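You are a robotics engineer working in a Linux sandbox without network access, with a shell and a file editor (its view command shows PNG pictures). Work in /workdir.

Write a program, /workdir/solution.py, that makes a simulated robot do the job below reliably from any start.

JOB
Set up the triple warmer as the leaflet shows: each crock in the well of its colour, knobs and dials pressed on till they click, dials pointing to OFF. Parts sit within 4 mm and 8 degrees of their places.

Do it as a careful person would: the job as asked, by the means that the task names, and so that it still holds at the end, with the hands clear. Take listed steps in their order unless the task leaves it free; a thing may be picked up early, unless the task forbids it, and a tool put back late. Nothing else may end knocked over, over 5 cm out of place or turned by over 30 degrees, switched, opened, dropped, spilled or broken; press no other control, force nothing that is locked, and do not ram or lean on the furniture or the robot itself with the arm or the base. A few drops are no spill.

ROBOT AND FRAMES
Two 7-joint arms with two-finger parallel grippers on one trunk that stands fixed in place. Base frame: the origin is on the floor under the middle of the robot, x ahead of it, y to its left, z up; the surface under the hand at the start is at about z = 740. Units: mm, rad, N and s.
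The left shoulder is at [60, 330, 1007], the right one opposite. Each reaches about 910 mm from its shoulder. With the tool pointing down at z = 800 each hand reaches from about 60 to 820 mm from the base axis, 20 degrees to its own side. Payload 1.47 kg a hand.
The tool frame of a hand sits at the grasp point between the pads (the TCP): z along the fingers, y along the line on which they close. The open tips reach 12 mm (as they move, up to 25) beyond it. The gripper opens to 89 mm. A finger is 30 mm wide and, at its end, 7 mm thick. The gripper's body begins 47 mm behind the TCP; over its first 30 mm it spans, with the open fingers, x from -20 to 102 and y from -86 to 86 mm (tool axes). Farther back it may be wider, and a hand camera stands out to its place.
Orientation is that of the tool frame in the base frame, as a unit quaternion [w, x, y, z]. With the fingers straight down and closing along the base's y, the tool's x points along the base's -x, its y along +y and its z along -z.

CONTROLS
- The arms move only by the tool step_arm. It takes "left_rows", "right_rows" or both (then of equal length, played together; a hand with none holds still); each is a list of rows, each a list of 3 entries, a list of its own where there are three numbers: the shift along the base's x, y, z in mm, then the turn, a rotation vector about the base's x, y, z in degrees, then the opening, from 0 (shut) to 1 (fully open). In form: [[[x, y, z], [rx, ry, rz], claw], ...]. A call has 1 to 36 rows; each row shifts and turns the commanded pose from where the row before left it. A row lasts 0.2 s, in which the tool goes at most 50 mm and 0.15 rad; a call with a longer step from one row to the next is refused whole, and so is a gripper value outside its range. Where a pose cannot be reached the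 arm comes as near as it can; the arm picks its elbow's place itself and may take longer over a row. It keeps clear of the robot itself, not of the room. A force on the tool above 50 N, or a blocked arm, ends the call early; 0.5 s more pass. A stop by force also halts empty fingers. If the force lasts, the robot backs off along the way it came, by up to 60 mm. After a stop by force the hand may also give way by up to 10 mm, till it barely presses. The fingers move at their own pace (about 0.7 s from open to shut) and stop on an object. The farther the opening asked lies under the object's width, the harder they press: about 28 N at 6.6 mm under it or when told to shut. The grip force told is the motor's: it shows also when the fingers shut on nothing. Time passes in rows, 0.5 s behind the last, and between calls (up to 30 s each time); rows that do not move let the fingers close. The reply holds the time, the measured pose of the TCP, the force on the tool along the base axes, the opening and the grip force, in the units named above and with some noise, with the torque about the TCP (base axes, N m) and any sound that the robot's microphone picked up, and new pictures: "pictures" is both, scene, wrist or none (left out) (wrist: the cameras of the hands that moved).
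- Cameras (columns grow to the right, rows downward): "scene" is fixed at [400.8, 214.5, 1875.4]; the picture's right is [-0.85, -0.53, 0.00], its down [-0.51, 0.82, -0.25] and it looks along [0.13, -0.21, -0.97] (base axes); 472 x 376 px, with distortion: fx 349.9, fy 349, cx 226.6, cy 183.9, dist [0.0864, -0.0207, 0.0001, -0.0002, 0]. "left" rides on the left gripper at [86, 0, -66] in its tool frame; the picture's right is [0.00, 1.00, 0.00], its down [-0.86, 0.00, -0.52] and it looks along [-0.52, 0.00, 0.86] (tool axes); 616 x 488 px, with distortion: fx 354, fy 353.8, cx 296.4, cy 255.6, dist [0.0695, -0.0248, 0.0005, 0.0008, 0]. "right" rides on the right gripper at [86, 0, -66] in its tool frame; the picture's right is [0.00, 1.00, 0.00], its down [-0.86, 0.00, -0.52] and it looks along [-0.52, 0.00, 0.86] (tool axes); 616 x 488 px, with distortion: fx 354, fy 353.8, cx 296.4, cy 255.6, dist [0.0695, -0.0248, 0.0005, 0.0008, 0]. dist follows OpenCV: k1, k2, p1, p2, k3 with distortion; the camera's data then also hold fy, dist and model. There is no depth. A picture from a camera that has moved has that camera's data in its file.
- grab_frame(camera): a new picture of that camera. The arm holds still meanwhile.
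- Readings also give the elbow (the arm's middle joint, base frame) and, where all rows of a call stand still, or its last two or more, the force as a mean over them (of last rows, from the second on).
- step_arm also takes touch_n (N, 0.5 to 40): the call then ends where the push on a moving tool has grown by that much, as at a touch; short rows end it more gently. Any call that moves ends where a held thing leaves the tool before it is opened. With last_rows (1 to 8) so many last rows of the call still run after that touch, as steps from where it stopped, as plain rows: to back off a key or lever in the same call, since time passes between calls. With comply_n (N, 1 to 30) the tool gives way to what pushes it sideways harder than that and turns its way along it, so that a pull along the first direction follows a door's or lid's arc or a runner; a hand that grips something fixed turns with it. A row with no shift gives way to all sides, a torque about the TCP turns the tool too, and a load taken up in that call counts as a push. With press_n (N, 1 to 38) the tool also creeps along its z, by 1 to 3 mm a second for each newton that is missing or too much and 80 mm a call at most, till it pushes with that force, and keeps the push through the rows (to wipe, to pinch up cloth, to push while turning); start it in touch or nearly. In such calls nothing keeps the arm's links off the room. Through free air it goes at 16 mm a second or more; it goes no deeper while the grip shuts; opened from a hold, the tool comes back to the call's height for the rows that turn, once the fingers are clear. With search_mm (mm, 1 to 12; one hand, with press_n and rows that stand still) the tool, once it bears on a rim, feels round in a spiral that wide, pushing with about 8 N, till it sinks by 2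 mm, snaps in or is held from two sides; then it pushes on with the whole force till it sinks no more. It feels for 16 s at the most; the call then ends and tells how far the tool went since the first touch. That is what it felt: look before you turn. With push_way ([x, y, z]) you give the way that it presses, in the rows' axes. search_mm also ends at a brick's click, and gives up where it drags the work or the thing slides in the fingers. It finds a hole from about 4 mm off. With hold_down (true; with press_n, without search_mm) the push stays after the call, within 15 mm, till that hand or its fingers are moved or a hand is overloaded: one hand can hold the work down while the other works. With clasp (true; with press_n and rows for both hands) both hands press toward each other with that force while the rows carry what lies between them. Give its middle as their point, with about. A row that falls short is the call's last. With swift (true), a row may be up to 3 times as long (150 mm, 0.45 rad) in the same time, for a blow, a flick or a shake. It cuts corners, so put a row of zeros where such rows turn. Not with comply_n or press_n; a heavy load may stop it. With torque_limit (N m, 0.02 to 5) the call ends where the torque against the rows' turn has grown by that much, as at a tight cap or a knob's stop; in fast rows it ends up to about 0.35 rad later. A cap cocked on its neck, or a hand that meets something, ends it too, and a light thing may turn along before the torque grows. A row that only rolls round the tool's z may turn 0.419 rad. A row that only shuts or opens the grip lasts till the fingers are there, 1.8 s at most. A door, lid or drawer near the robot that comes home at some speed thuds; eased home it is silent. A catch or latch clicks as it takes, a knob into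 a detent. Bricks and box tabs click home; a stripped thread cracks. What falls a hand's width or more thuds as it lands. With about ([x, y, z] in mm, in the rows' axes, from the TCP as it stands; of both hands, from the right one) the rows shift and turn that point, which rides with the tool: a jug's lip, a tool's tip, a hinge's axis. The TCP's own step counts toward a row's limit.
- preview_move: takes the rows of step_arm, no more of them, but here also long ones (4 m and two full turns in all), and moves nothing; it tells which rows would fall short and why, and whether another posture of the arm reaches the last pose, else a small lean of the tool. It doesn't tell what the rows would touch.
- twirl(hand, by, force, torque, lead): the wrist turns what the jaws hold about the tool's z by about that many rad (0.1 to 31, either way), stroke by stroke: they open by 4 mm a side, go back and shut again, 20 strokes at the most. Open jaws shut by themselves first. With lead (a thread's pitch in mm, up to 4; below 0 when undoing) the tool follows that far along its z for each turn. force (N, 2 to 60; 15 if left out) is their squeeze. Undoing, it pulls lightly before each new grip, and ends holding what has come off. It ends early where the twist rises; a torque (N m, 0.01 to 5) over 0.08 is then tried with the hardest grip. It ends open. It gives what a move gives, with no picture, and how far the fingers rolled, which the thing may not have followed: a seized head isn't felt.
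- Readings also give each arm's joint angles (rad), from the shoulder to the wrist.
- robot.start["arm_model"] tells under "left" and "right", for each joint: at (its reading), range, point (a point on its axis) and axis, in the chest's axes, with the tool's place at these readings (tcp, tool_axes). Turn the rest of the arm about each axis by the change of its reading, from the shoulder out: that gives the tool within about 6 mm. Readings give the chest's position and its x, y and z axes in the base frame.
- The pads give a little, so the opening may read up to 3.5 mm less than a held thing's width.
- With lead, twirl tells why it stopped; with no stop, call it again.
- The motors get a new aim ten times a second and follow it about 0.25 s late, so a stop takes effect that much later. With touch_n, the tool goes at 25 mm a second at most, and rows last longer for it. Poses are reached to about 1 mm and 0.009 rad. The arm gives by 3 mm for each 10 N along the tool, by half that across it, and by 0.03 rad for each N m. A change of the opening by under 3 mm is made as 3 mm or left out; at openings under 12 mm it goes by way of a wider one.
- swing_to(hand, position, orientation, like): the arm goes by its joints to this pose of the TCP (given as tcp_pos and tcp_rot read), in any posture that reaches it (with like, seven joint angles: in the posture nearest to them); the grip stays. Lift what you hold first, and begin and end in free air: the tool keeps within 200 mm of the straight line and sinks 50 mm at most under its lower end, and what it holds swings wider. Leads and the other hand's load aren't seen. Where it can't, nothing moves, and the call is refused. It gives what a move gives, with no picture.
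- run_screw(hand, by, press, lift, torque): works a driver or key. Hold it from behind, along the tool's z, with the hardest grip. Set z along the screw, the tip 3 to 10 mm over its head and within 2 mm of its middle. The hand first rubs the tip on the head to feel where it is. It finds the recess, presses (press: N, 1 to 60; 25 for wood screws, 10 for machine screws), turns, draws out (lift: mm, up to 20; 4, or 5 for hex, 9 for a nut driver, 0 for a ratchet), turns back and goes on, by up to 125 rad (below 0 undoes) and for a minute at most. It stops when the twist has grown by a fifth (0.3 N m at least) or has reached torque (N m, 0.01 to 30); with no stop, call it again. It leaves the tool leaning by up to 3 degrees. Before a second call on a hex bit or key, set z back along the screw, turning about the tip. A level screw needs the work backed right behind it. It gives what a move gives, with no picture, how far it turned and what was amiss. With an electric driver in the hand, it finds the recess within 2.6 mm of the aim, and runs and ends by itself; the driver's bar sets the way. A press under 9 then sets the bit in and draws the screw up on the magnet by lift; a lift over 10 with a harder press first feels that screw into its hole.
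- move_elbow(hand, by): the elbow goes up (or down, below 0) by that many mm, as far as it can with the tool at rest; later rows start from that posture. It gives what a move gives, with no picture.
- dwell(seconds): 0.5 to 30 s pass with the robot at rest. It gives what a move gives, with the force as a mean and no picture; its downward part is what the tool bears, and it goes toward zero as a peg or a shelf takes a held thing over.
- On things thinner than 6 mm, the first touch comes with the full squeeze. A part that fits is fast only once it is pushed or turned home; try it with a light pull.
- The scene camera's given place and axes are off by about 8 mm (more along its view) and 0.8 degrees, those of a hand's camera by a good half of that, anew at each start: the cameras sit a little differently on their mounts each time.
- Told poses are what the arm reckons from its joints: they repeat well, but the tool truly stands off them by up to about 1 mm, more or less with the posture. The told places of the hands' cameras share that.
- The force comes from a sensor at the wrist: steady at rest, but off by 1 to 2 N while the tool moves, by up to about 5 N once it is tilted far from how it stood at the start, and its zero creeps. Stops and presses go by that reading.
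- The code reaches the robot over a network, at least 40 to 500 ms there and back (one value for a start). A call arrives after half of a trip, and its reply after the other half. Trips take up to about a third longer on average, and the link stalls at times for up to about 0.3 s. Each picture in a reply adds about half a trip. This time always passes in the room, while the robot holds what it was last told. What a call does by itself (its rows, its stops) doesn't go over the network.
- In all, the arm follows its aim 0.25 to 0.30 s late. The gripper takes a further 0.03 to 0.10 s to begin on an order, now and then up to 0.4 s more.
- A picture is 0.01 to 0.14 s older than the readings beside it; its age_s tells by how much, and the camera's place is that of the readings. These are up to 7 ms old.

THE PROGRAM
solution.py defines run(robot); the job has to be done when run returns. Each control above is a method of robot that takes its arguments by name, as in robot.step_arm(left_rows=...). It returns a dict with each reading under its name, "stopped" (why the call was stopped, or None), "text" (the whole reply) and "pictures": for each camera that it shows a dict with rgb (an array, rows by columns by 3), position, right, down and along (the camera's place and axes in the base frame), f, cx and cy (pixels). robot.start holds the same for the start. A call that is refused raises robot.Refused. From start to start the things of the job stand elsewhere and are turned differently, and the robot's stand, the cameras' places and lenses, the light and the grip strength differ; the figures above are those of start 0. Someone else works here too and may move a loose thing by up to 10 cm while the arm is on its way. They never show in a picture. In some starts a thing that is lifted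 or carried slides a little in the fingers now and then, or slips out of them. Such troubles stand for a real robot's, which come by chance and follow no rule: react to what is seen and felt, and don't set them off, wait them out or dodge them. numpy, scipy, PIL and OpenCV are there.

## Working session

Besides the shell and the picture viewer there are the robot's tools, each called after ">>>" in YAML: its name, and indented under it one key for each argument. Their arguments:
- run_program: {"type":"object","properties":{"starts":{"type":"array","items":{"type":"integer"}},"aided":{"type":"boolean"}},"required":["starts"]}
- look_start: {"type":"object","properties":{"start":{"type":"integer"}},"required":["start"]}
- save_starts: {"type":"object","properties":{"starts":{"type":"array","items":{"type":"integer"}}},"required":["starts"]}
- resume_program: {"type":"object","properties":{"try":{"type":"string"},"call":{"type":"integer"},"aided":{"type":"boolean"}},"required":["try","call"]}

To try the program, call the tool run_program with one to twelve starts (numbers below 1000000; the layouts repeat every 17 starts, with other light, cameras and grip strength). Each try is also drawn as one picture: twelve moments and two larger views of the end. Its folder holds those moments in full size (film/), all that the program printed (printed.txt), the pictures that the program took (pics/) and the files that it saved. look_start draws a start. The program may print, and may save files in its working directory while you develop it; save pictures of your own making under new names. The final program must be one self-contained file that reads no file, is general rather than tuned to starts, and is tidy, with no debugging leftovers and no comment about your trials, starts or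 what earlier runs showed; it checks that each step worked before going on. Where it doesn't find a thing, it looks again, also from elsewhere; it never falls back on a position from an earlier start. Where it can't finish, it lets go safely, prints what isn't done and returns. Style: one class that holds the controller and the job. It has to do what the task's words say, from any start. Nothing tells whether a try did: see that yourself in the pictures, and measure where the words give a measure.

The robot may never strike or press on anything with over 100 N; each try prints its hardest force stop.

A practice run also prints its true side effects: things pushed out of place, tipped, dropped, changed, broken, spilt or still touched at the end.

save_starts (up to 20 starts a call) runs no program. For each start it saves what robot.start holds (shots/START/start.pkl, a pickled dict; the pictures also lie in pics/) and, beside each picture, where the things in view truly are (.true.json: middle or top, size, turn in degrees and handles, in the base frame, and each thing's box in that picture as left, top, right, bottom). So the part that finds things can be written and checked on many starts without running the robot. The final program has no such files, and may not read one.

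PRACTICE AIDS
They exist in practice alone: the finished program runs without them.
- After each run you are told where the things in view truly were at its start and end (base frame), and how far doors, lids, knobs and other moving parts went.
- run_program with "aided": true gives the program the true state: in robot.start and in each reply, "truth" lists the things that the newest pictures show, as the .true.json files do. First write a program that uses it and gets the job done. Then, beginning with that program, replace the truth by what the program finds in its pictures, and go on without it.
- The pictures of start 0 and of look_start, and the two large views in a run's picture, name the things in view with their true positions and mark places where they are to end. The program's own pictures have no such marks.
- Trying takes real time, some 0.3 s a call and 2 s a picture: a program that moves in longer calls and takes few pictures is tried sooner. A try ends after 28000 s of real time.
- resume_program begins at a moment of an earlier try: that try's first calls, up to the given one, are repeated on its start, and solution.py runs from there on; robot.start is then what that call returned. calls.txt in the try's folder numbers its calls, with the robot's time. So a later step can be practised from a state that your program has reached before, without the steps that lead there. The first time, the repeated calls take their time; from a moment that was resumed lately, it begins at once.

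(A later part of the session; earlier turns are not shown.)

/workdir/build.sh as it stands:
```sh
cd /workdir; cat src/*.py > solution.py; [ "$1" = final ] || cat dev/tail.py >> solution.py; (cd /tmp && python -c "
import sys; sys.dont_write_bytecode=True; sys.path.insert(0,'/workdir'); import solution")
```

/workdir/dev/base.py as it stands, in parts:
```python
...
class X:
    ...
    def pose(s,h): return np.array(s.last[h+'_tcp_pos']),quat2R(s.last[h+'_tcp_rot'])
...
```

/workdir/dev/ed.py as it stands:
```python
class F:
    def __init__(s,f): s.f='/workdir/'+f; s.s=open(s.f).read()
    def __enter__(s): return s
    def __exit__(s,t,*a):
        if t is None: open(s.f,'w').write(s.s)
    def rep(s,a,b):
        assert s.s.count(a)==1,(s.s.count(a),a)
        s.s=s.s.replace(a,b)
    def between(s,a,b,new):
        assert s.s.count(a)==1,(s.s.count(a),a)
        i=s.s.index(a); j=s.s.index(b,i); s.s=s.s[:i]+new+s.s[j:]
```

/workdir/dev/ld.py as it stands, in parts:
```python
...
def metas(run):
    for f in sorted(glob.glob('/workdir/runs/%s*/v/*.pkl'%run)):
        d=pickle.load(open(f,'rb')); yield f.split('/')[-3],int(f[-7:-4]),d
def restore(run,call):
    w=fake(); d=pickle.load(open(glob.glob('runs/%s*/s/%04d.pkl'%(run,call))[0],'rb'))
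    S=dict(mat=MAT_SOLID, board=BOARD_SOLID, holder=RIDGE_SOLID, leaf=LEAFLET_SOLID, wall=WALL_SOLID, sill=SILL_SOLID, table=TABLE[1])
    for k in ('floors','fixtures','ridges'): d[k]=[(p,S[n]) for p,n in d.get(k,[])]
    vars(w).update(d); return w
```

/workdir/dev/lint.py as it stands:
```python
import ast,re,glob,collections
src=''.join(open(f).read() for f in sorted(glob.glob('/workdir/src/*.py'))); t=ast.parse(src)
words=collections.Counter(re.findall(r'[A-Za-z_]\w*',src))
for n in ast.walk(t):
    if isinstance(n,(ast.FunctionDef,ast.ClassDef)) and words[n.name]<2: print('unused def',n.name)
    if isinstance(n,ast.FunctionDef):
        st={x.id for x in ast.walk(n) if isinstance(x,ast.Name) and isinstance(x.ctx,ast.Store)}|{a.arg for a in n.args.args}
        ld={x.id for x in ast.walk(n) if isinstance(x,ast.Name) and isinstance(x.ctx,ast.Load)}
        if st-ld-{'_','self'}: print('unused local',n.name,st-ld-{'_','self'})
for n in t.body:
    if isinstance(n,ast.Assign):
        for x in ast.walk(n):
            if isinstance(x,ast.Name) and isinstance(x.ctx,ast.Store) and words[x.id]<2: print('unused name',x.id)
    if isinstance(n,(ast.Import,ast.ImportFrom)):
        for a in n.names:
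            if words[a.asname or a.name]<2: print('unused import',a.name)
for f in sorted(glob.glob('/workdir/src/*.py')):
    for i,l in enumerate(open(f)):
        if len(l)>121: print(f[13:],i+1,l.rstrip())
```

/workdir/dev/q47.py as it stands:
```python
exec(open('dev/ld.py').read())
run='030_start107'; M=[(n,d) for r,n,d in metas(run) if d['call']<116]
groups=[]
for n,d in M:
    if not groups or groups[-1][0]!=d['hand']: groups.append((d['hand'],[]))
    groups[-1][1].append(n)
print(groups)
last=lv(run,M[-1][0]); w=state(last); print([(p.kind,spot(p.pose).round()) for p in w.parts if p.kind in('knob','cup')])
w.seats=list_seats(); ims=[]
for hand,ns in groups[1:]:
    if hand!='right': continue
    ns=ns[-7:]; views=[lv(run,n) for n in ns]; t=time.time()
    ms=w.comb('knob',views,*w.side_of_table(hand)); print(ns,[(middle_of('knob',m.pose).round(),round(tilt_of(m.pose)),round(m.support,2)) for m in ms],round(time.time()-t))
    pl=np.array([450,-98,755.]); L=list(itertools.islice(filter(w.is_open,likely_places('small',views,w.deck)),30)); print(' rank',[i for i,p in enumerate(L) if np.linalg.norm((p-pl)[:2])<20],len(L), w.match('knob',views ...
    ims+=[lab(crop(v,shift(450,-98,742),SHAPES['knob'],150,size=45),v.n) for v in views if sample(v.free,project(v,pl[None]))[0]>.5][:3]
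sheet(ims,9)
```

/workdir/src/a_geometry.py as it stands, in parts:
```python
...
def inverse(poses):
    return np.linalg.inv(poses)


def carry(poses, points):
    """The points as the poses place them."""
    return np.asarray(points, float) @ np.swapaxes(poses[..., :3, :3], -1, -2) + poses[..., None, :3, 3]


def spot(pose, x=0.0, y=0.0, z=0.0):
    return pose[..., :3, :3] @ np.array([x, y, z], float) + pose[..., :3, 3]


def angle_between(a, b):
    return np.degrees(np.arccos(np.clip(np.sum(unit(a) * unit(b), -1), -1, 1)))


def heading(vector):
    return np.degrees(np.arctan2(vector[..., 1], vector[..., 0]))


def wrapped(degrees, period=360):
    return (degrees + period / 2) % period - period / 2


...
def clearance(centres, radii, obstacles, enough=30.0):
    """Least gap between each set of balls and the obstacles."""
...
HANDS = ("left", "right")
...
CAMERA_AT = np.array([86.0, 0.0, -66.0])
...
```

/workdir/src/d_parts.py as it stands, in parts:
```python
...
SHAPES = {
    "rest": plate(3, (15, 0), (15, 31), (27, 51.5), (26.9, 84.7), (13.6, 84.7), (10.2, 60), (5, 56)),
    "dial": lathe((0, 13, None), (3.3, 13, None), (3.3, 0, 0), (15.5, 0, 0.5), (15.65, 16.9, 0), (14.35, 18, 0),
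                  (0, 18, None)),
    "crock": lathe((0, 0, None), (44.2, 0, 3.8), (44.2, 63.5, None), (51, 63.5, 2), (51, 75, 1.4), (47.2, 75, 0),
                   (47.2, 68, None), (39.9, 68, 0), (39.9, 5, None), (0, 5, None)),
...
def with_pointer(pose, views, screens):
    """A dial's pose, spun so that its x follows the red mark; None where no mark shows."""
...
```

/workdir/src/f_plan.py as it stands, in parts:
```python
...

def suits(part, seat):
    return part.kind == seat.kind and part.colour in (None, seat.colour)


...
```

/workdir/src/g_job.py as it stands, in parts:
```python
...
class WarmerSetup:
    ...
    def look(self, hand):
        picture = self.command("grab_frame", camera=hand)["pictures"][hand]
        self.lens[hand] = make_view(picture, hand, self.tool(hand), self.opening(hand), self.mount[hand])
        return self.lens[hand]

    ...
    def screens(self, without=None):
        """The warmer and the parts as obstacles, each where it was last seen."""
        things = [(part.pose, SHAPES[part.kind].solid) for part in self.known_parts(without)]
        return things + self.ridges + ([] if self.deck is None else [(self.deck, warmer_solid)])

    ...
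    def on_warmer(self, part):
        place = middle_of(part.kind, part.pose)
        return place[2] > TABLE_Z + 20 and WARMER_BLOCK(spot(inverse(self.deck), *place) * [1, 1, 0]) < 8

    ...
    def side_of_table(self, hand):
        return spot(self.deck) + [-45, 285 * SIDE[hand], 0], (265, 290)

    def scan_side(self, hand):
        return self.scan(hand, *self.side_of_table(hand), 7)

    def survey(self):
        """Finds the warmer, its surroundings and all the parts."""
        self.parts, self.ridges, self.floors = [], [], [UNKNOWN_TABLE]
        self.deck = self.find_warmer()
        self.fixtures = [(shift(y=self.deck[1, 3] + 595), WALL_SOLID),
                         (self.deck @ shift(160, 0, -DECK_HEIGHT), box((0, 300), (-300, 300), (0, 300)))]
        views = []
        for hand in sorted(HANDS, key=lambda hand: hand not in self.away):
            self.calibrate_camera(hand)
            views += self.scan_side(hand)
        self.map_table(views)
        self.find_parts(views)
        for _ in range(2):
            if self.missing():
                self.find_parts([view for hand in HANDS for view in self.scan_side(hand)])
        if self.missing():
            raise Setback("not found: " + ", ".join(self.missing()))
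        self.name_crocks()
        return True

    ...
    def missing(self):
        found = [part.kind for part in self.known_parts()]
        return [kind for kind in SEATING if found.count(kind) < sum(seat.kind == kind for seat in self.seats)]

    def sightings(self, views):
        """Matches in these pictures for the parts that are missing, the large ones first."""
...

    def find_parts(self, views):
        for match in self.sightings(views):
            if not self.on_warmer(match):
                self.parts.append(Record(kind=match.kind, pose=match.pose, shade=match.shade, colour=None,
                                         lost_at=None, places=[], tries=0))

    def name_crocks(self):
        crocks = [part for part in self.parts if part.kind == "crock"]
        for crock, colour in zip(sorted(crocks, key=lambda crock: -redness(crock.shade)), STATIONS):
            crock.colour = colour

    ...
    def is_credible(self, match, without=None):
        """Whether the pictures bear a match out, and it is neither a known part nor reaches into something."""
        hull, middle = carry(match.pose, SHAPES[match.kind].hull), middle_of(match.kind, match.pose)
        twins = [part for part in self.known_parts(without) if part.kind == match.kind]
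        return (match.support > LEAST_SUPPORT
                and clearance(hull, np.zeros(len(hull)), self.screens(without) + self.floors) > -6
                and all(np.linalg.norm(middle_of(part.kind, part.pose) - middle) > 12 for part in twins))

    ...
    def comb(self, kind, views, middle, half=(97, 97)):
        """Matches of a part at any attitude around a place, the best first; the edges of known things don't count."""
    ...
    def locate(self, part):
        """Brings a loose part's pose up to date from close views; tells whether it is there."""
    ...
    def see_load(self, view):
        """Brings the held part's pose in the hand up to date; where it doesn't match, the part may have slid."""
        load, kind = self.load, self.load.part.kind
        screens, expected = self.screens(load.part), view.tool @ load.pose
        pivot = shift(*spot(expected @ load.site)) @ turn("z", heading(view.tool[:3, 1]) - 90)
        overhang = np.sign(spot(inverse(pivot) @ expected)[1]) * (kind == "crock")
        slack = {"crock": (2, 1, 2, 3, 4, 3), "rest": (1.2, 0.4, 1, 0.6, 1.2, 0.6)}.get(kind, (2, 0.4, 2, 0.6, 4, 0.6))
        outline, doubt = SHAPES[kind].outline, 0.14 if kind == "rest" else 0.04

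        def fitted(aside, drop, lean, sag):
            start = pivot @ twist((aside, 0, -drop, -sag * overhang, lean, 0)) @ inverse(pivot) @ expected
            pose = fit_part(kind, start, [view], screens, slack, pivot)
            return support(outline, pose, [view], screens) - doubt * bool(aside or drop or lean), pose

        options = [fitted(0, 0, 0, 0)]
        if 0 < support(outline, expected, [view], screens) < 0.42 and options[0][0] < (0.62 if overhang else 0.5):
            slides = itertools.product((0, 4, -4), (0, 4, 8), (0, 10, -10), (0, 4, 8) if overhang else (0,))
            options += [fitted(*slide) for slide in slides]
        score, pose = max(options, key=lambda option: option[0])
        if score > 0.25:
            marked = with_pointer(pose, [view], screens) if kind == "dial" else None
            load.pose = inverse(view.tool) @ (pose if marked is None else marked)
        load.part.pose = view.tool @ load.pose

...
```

View /workdir/dev/a.jpg

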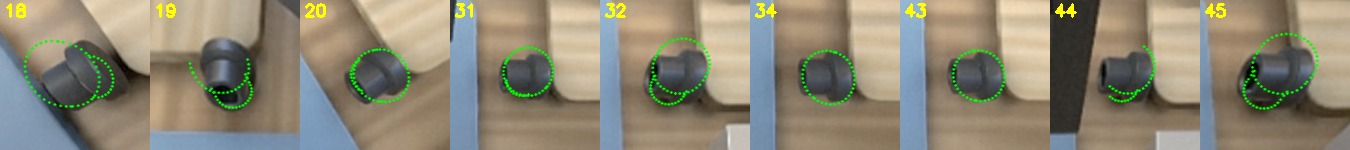

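```bash
cd /workdir && grep -n "LEAFLET\|WALL_SOLID\|SILL_SOLID" src/e_scene.py | head; cat > dev/e1.py <<'EOF'
exec(open('/workdir/dev/ed.py').read())
with F('src/g_job.py') as f:
    f.rep('''        self.find_parts(views)
        for _ in range(2):
            if self.missing():
                self.find_parts([view for hand in HANDS for view in self.scan_side(hand)])
''','''        self.add_parts(self.sightings(views))
        for hand in 2 * sorted(HANDS, key=lambda hand: hand not in self.away):
            if self.missing():
                views = self.scan_side(hand)
                self.add_parts(self.sightings(views))
                for kind in self.missing():
                    self.add_parts(self.comb(kind, views, *self.side_of_table(hand)))
''')
    f.between("    def find_parts(self, views):","    def name_crocks",'''    def add_parts(self, matches):
        """Takes on the matches for missing parts that lie on the table, the doubtful ones only after a close look."""
        for match in matches:
            part = Record(kind=match.kind, pose=match.pose, shade=match.shade, colour=None, lost_at=None, places=[],
                          tries=0)
            if part.kind in self.missing() and not self.on_warmer(part) and (match.rests or self.locate(part)):
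                self.parts.append(part)

''')
EOF
echo; sed -n '/^def hunt/,/^def with_mouth/p' src/d_parts.py | head -120
```

```text
7:LEAFLET_HALF_WIDTH, LEAFLET_LEAN = 210, 23
14:LEAFLET_SOLID = box((0, 200), (-LEAFLET_HALF_WIDTH - 8, LEAFLET_HALF_WIDTH + 8), (0, 300))
15:WALL_SOLID = box((-FAR, FAR), (0, FAR), (0, FAR))
16:SILL_SOLID = box((-FAR, FAR), (-50, 0), (990, 1035))
70:    foot = line((0, -LEAFLET_HALF_WIDTH, 0), (0, LEAFLET_HALF_WIDTH, 0))

def hunt(kind, views, place, reach, floors, screens):
    """The best match of a part that rests on one of these floors within reach of a place."""
    shape, tilts = SHAPES[kind], RESTING_TILTS[kind]
    offsets = plan_grid((0, 0, 0), (reach + 0.1, reach + 0.1), 3.0).reshape(-1, 3)
    guesses = []
    for floor, (tilt, pose) in itertools.product(floors, stances(kind)):
        pose = shift(place[0], place[1], floor) @ pose
        sums, counts = np.zeros(len(offsets)), np.full(len(offsets), 6.0)
        for view in views:
            points, tangents = placed(pose, shape.outline(spot(inverse(pose) @ view.eye)))
            some = slice(None, None, 1 + len(points) // 45)
            values, shown = rough_support(view, points[some], tangents[some], offsets)
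            sums, counts = sums + values.sum(1), counts + shown.sum(1)
        best = np.argmax(sums / counts)
        guesses.append((sums[best] / counts[best], tilt, shift(*offsets[best]) @ pose))
    guesses.sort(key=lambda guess: -guess[0])
    leaders = [guess for tilt in tilts for guess in [guess for guess in guesses if guess[1] == tilt][:2]]
    matches = [refined(kind, guess[2], views, screens) for guess in sorted(leaders, key=lambda guess: -guess[0])[:8]]
    return max(matches, key=lambda match: match.evidence)


def even_turns(step):
    """Rotations that spread the z axis evenly over all directions, about this many degrees apart."""
    return np.array([turn("z", yaw) @ turn("y", tilt) for tilt in range(0, 181, step)
                     for yaw in np.linspace(0, 360, 1 + int(360 / step * np.sin(np.radians(tilt))), endpoint=False)])


@functools.cache
def templates(kind):
    """All attitudes of a part about its middle, and its outline as seen from all directions."""
    shape, centred = SHAPES[kind], shift(z=-SHAPES[kind].height / 2)
    attitudes = even_turns(15 if shape.radius > 40 else 18)
    if kind == "rest":
        attitudes = (attitudes[:, None] @ turn("z", np.arange(0, 180, 22.5))).reshape(-1, 4, 4)
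    directions = even_turns(10)[:, :3, 2]
    curves = [placed(centred, shape.outline(300 * direction - spot(centred) + 0.1)) for direction in directions]
    some = [np.int32(np.linspace(0, len(curve[0]) - 1, TEMPLATE_POINTS)) for curve in curves]
    points, tangents = (np.array([curve[i][rows] for curve, rows in zip(curves, some)]) for i in (0, 1))
    return Record(attitudes=attitudes, directions=directions, points=points, tangents=tangents)


def edge_responses(view):
    """For each of several directions, a map at half size of how near an edge of that direction lies."""
    angles = 2 * np.pi * np.arange(EDGE_BINS) / EDGE_BINS
    along = np.array([view.edges @ np.float32([np.cos(angle), np.sin(angle)]) for angle in angles])
    spread = np.array([cv2.GaussianBlur(cv2.dilate(np.maximum(image, 0) ** 3, np.ones((3, 3))), (0, 0), 1.3)
                       for image in along])
    maps = np.int8(100 * (spread - 0.7 * spread.mean(0)))[:, ::2, ::2]
    border = 2 * TEMPLATE_REACH + 1
    return sliding_window_view(np.pad(maps, ((0, 0), (border, border), (border, border))), (border, border), (1, 2))


def rummage(kind, views, places, screens):
    """Rough poses of a part at any attitude, with its middle in the cubes around these places; the best first."""
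    known, steps = templates(kind), np.arange(2 - CUBE / 2, CUBE / 2, 4)
    offsets = np.array(list(itertools.product(steps, steps, steps)))
    samples, sample_of = np.unique(np.floor(offsets / 12) * 12 + 6, axis=0, return_inverse=True)
    responses, guesses = [edge_responses(view) for view in views], []
    for place in places:
        poses = shift(*place) @ known.attitudes
        sums, counts = np.zeros((len(poses), len(offsets)), np.float32), np.ones(len(offsets))
        for view, windows in zip(views, responses):
            tops = place + samples + 0.7 * SHAPES[kind].radius * UP
            shown = in_sight(tops, spot(view.eye), screens) & (sample(view.free, project(view, tops)) > 0)
            shown = shown[sample_of.ravel()]
            if not shown.any():
                continue
            nearest = np.argmax((spot(view.eye) - place) @ poses[:, :3, :3] @ known.directions.T, 1)
            pixels = project(view, carry(poses, known.points[nearest]))
            ahead = project(view, carry(poses, known.points[nearest] + known.tangents[nearest]))
            bins = np.int32(np.round((heading(ahead - pixels) + 90) * EDGE_BINS / 180)) % EDGE_BINS
            cells = np.clip(np.int32(np.round(pixels / 2)) + TEMPLATE_REACH + 1, 0, np.array(windows.shape[2:0:-1]) - 1)
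            maps = windows[bins, cells[..., 1], cells[..., 0]].sum(1, dtype=np.int16)
            moves = np.int32(np.round((project(view, place + offsets) - project(view, place)) / 2))
            columns, rows = np.clip(moves + TEMPLATE_REACH, 0, 2 * TEMPLATE_REACH).T
            sums += maps[:, rows, columns] * shown
            counts += shown
        scores = sums / np.float32(counts)
        for best in np.argsort(-scores.max(1))[:4]:
            pose = shift(*offsets[scores[best].argmax()]) @ poses[best] @ shift(z=-SHAPES[kind].height / 2)
            guesses.append((scores[best].max(), pose))
    return [pose for _, pose in sorted(guesses, key=lambda guess: -guess[0])]


def flipped(kind, pose):
    return pose @ shift(z=SHAPES[kind].height) @ turn("x", 180)


def mouth_contrasts(pose, views, screens):
    """For each view that shows a cup's upper end, how much more its shading varies than a closed end's can."""
    points = carry(pose, np.vstack([circle(radius, SHAPES["cup"].height)[0] for radius in (3, 6, 8.5, 11)]))
    for view in views:
        pixels, eye = project(view, points), spot(view.eye)
        shown = (sample(view.free, pixels) > 0.99) & in_sight(points, eye, screens)
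        if shown.all() and angle_between(pose[:3, 2], eye - points.mean(0)) < 70:
            yield np.ptp(np.percentile(np.log(sample(view.rgb, pixels).mean(1) + 20), (5, 95))) - 0.29


def with_mouth(pose, views, screens):
```

```bash
cd /workdir && cat > dev/e1.py <<'EOF'
exec(open('/workdir/dev/ed.py').read())
with F('src/g_job.py') as f:
    f.rep('''        self.find_parts(views)
        for _ in range(2):
            if self.missing():
                self.find_parts([view for hand in HANDS for view in self.scan_side(hand)])
''','''        self.find_parts(views)
        for hand in 2 * sorted(HANDS, key=lambda hand: hand not in self.away):
            if self.missing():
                self.find_leaning_parts(hand)
''')
    f.between("    def find_parts(self, views):","    def name_crocks",'''    def find_parts(self, views):
        for part in map(new_part, self.sightings(views)):
            if not self.on_warmer(part):
                self.parts.append(part)

    def find_leaning_parts(self, hand):
        """Looks over one side of the table again, now also for parts that don't rest on a level surface."""
        views = self.scan_side(hand)
        self.find_parts(views)
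        for kind in self.missing():
            candidates = map(new_part, self.comb(kind, views, *self.side_of_table(hand)))
            self.parts += itertools.islice((part for part in candidates
                                            if not self.on_warmer(part) and self.locate(part)), 1)

''')
    f.rep("self.screens(without) + self.floors) > -6","self.screens(without) + self.floors + self.fixtures) > -6")
    f.rep('''            marked = with_pointer(pose, [view], screens) if kind == "dial" else None
''','''            steep = angle_between(pose[:3, 2], spot(view.eye) - spot(pose)) < 60
            marked = with_pointer(pose, [view], screens) if kind == "dial" and steep else None
''')
with F('src/f_plan.py') as f:
    f.rep('''def suits(part, seat):''','''def new_part(match):
    return Record(kind=match.kind, pose=match.pose, shade=match.shade, colour=None, lost_at=None, places=[], tries=0)


def suits(part, seat):''')
EOF
python dev/e1.py; sh build.sh; python dev/lint.py
cat > dev/q48.py <<'EOF'
# in-hand dial spin error against view angle; and how near true parts come to the fixtures
exec(open('dev/ld.py').read())
import re
rows=[]; gaps=[]
for run in sorted(glob.glob('runs/02[69]_*')+glob.glob('runs/030*')):
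    run=run[5:]; log=open('runs/%s/log.txt'%run).read(); M={n:d for _,n,d in metas(run)}
    for n,d in M.items():
        if d['load'] and d['load'][0]=='dial' and n+1 in M and M[n+1]['load'] and M[n+1]['load'][0]=='dial' and not (M[n-1]['load']):
            P0,P1=d['tool']@d['load'][1],d['tool']@M[n+1]['load'][1]
            t=min([t for t in d['truth'] if 'dial' in t['name']],key=lambda t:np.linalg.norm(t['centre']-spot(P0)))
            if t['tilt']<8 and np.linalg.norm(t['centre']-spot(P0))<15: rows.append((angle_between(P0[:3,2],spot(d['tool'],*CAMERA_AT)-spot(P0)),*[wrapped(heading(P[:3,0])-t['yaw']-180) for P in (P0,P1)]))
    w=restore(run,int(sorted(glob.glob('runs/%s/s/*'%run))[-1][-8:-4]) ); d=M[45]
    gaps.append(min(clearance(carry(p,SHAPES[k].hull),np.zeros(len(SHAPES[k].hull)),w.fixtures,99.) for k,p,l in d['parts']) if d['parts'] else 99)
R=np.array(rows)
for lo,hi in ((0,42),(42,50),(50,56),(56,62),(62,90)):
    r=R[(R[:,0]>=lo)&(R[:,0]<hi)]
    if len(r): print(lo,hi,len(r),'prior rms/max',np.sqrt((r[:,1]**2).mean()).round(1),np.abs(r[:,1]).max().round(1),'seen',np.sqrt((r[:,2]**2).mean()).round(1),np.abs(r[:,2]).max().round(1))
print('fixture gaps',np.sort(gaps)[:8].round())
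EOF
OMP_NUM_THREADS=1 timeout 500 python dev/q48.py; OMP_NUM_THREADS=1 timeout 300 python dev/q47.py | grep "^\[[0-9]"
```

```text
unused local deck_outline {'eye'}
unused def __init__
0 42 45 prior rms/max 1.3 4.9 seen 0.8 1.8
42 50 41 prior rms/max 2.1 12.4 seen 1.2 3.3
56 62 6 prior rms/max 0.6 1.0 seen 1.2 1.8
62 90 1 prior rms/max 0.1 0.1 seen 3.2 3.2
fixture gaps [-15.  26.  28.  31.  34.  37.  42.  43.]
[18, 19, 20, 21, 22, 23, 24] [(array([451., -99., 755.]), 102, np.float64(0.56))] 11
[31, 32, 33, 34, 35, 36] [(array([451., -99., 755.]), 103, np.float64(0.54))] 9
[43, 44, 45, 46, 47, 48] [(array([ 451., -100.,  755.]), 102, np.float64(0.6))] 9
```

```bash
cd /workdir && sed -i 's/spot(view.eye) - spot(pose)) < 60$/spot(view.eye) - spot(pose)) < 55/' src/g_job.py && cat > dev/q49.py <<'EOF'
exec(open('dev/ld.py').read())
for run in sorted(glob.glob('runs/02[1-369]_*')+glob.glob('runs/030*')):
    run=run[5:]; fs=sorted(glob.glob('runs/%s/s/*'%run))
    if len(fs)<3: continue
    w=restore(run,int(fs[1][-8:-4]))
    if len(w.fixtures)<3: print(run,'no map'); continue
    G=[(round(float(clearance(carry(p.pose,SHAPES[p.kind].hull),np.zeros(len(SHAPES[p.kind].hull)),[f],99.))),i,p.kind,spot(p.pose).round()) for p in w.parts for i,f in enumerate(w.fixtures)]
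    g=min(G,key=lambda g:g[0]); wall=w.fixtures[0][0][1,3]-w.deck[1,3]; leaf=spot(inverse(w.deck)@w.fixtures[2][0])
    if g[0]<20: print(run,g,'wall',round(wall),'leaflet',leaf.round())
EOF
OMP_NUM_THREADS=1 timeout 500 python dev/q49.py; sed -n '/^def locate_side/,$p' src/e_scene.py
```

```text
029_start95 (-15, 2, 'cup', array([850., -68., 740.])) wall 600 leaflet [196. -18. -68.]
def locate_side(plan, deck, side):
    """Base y of the table's left (1) or right (-1) edge."""
    out = side * (plan.grid[0, :, 1] - deck[1, 3])
    rows = np.abs(plan.grid[:, 0, 0] - deck[0, 3]) < 220
    scores = -plan.edges[rows, :, 0].mean(0) * (out > 520) - 0.001 * np.abs(out - 600)
    return plan.grid[0, scores.argmax(), 1]


RING_CUES = {"crock": ((815, 825), (51, 39.9)), "lid": ((745, 755), (44.5, 39.7)),
             "small": ((757, 767, 777, 803, 812), (15.5,))}


def likely_places(cue, views, deck):
    """Places where rings of a part's size show, or for small parts also a patch of other colour; the best first."""
    levels, radii = RING_CUES[cue]
    plans = [plan_of(views, deck, z) for z in levels]
    curve = joined([circle(radius) for radius in radii])
    scores = np.max([plan_support(cv2.GaussianBlur(plan.edges, (0, 0), 0.6), plan.covered, curve, plan.cell)[0]
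                     for plan in plans], 0)
    if cue == "small":
        rgb, covered = plans[1].rgb, plans[1].covered
        around = cv2.medianBlur(np.uint8(np.clip(rgb, 0, 255)), 41)
        contrast = np.log(cv2.GaussianBlur(rgb, (0, 0), 3) + 20) - np.log(around + 20.0)
        contrast = np.linalg.norm(3 * contrast - 2 * contrast.mean(2, keepdims=True), axis=2)
        scores += 0.25 * np.minimum(contrast, 1) * cv2.erode(covered, np.ones((11, 11), np.uint8))
    return [plans[0].grid[index] for index in peaks(scores, 17, 0.2)]


def shade(kind, pose, views):
    """A part's colour relative to the brightness of its pictures."""
    shape = SHAPES[kind]
    inner = carry(pose, 0.6 * shape.hull + [0, 0, 0.2 * shape.height])
    colours = [(colour_at([view], inner), np.median(view.rgb[::8, ::8])) for view in views]
    colours = [colour / level for colour, level in colours if colour is not None]
    return np.median(colours, 0) if colours else np.ones(3)


def colour_suits(kind, colour):
    neutral = abs(np.log(colour[0] / colour[2])) < 0.7
    if kind in ("knob", "rest"):
        return neutral and colour.mean() < 0.85
    return neutral and colour.mean() > 0.75 if kind == "dial" else kind != "cup" or colour.mean() > 0.5
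```

```bash
cd /workdir && grep -n "spot(pose)) < 55" src/g_job.py && sh build.sh && python dev/lint.py && python -c "import ast;ast.parse(open('solution.py').read())" && rm -rf runs/019_* runs/020_*
```

```text
692:            steep = angle_between(pose[:3, 2], spot(view.eye) - spot(pose)) < 55
unused local deck_outline {'eye'}
unused def __init__
```

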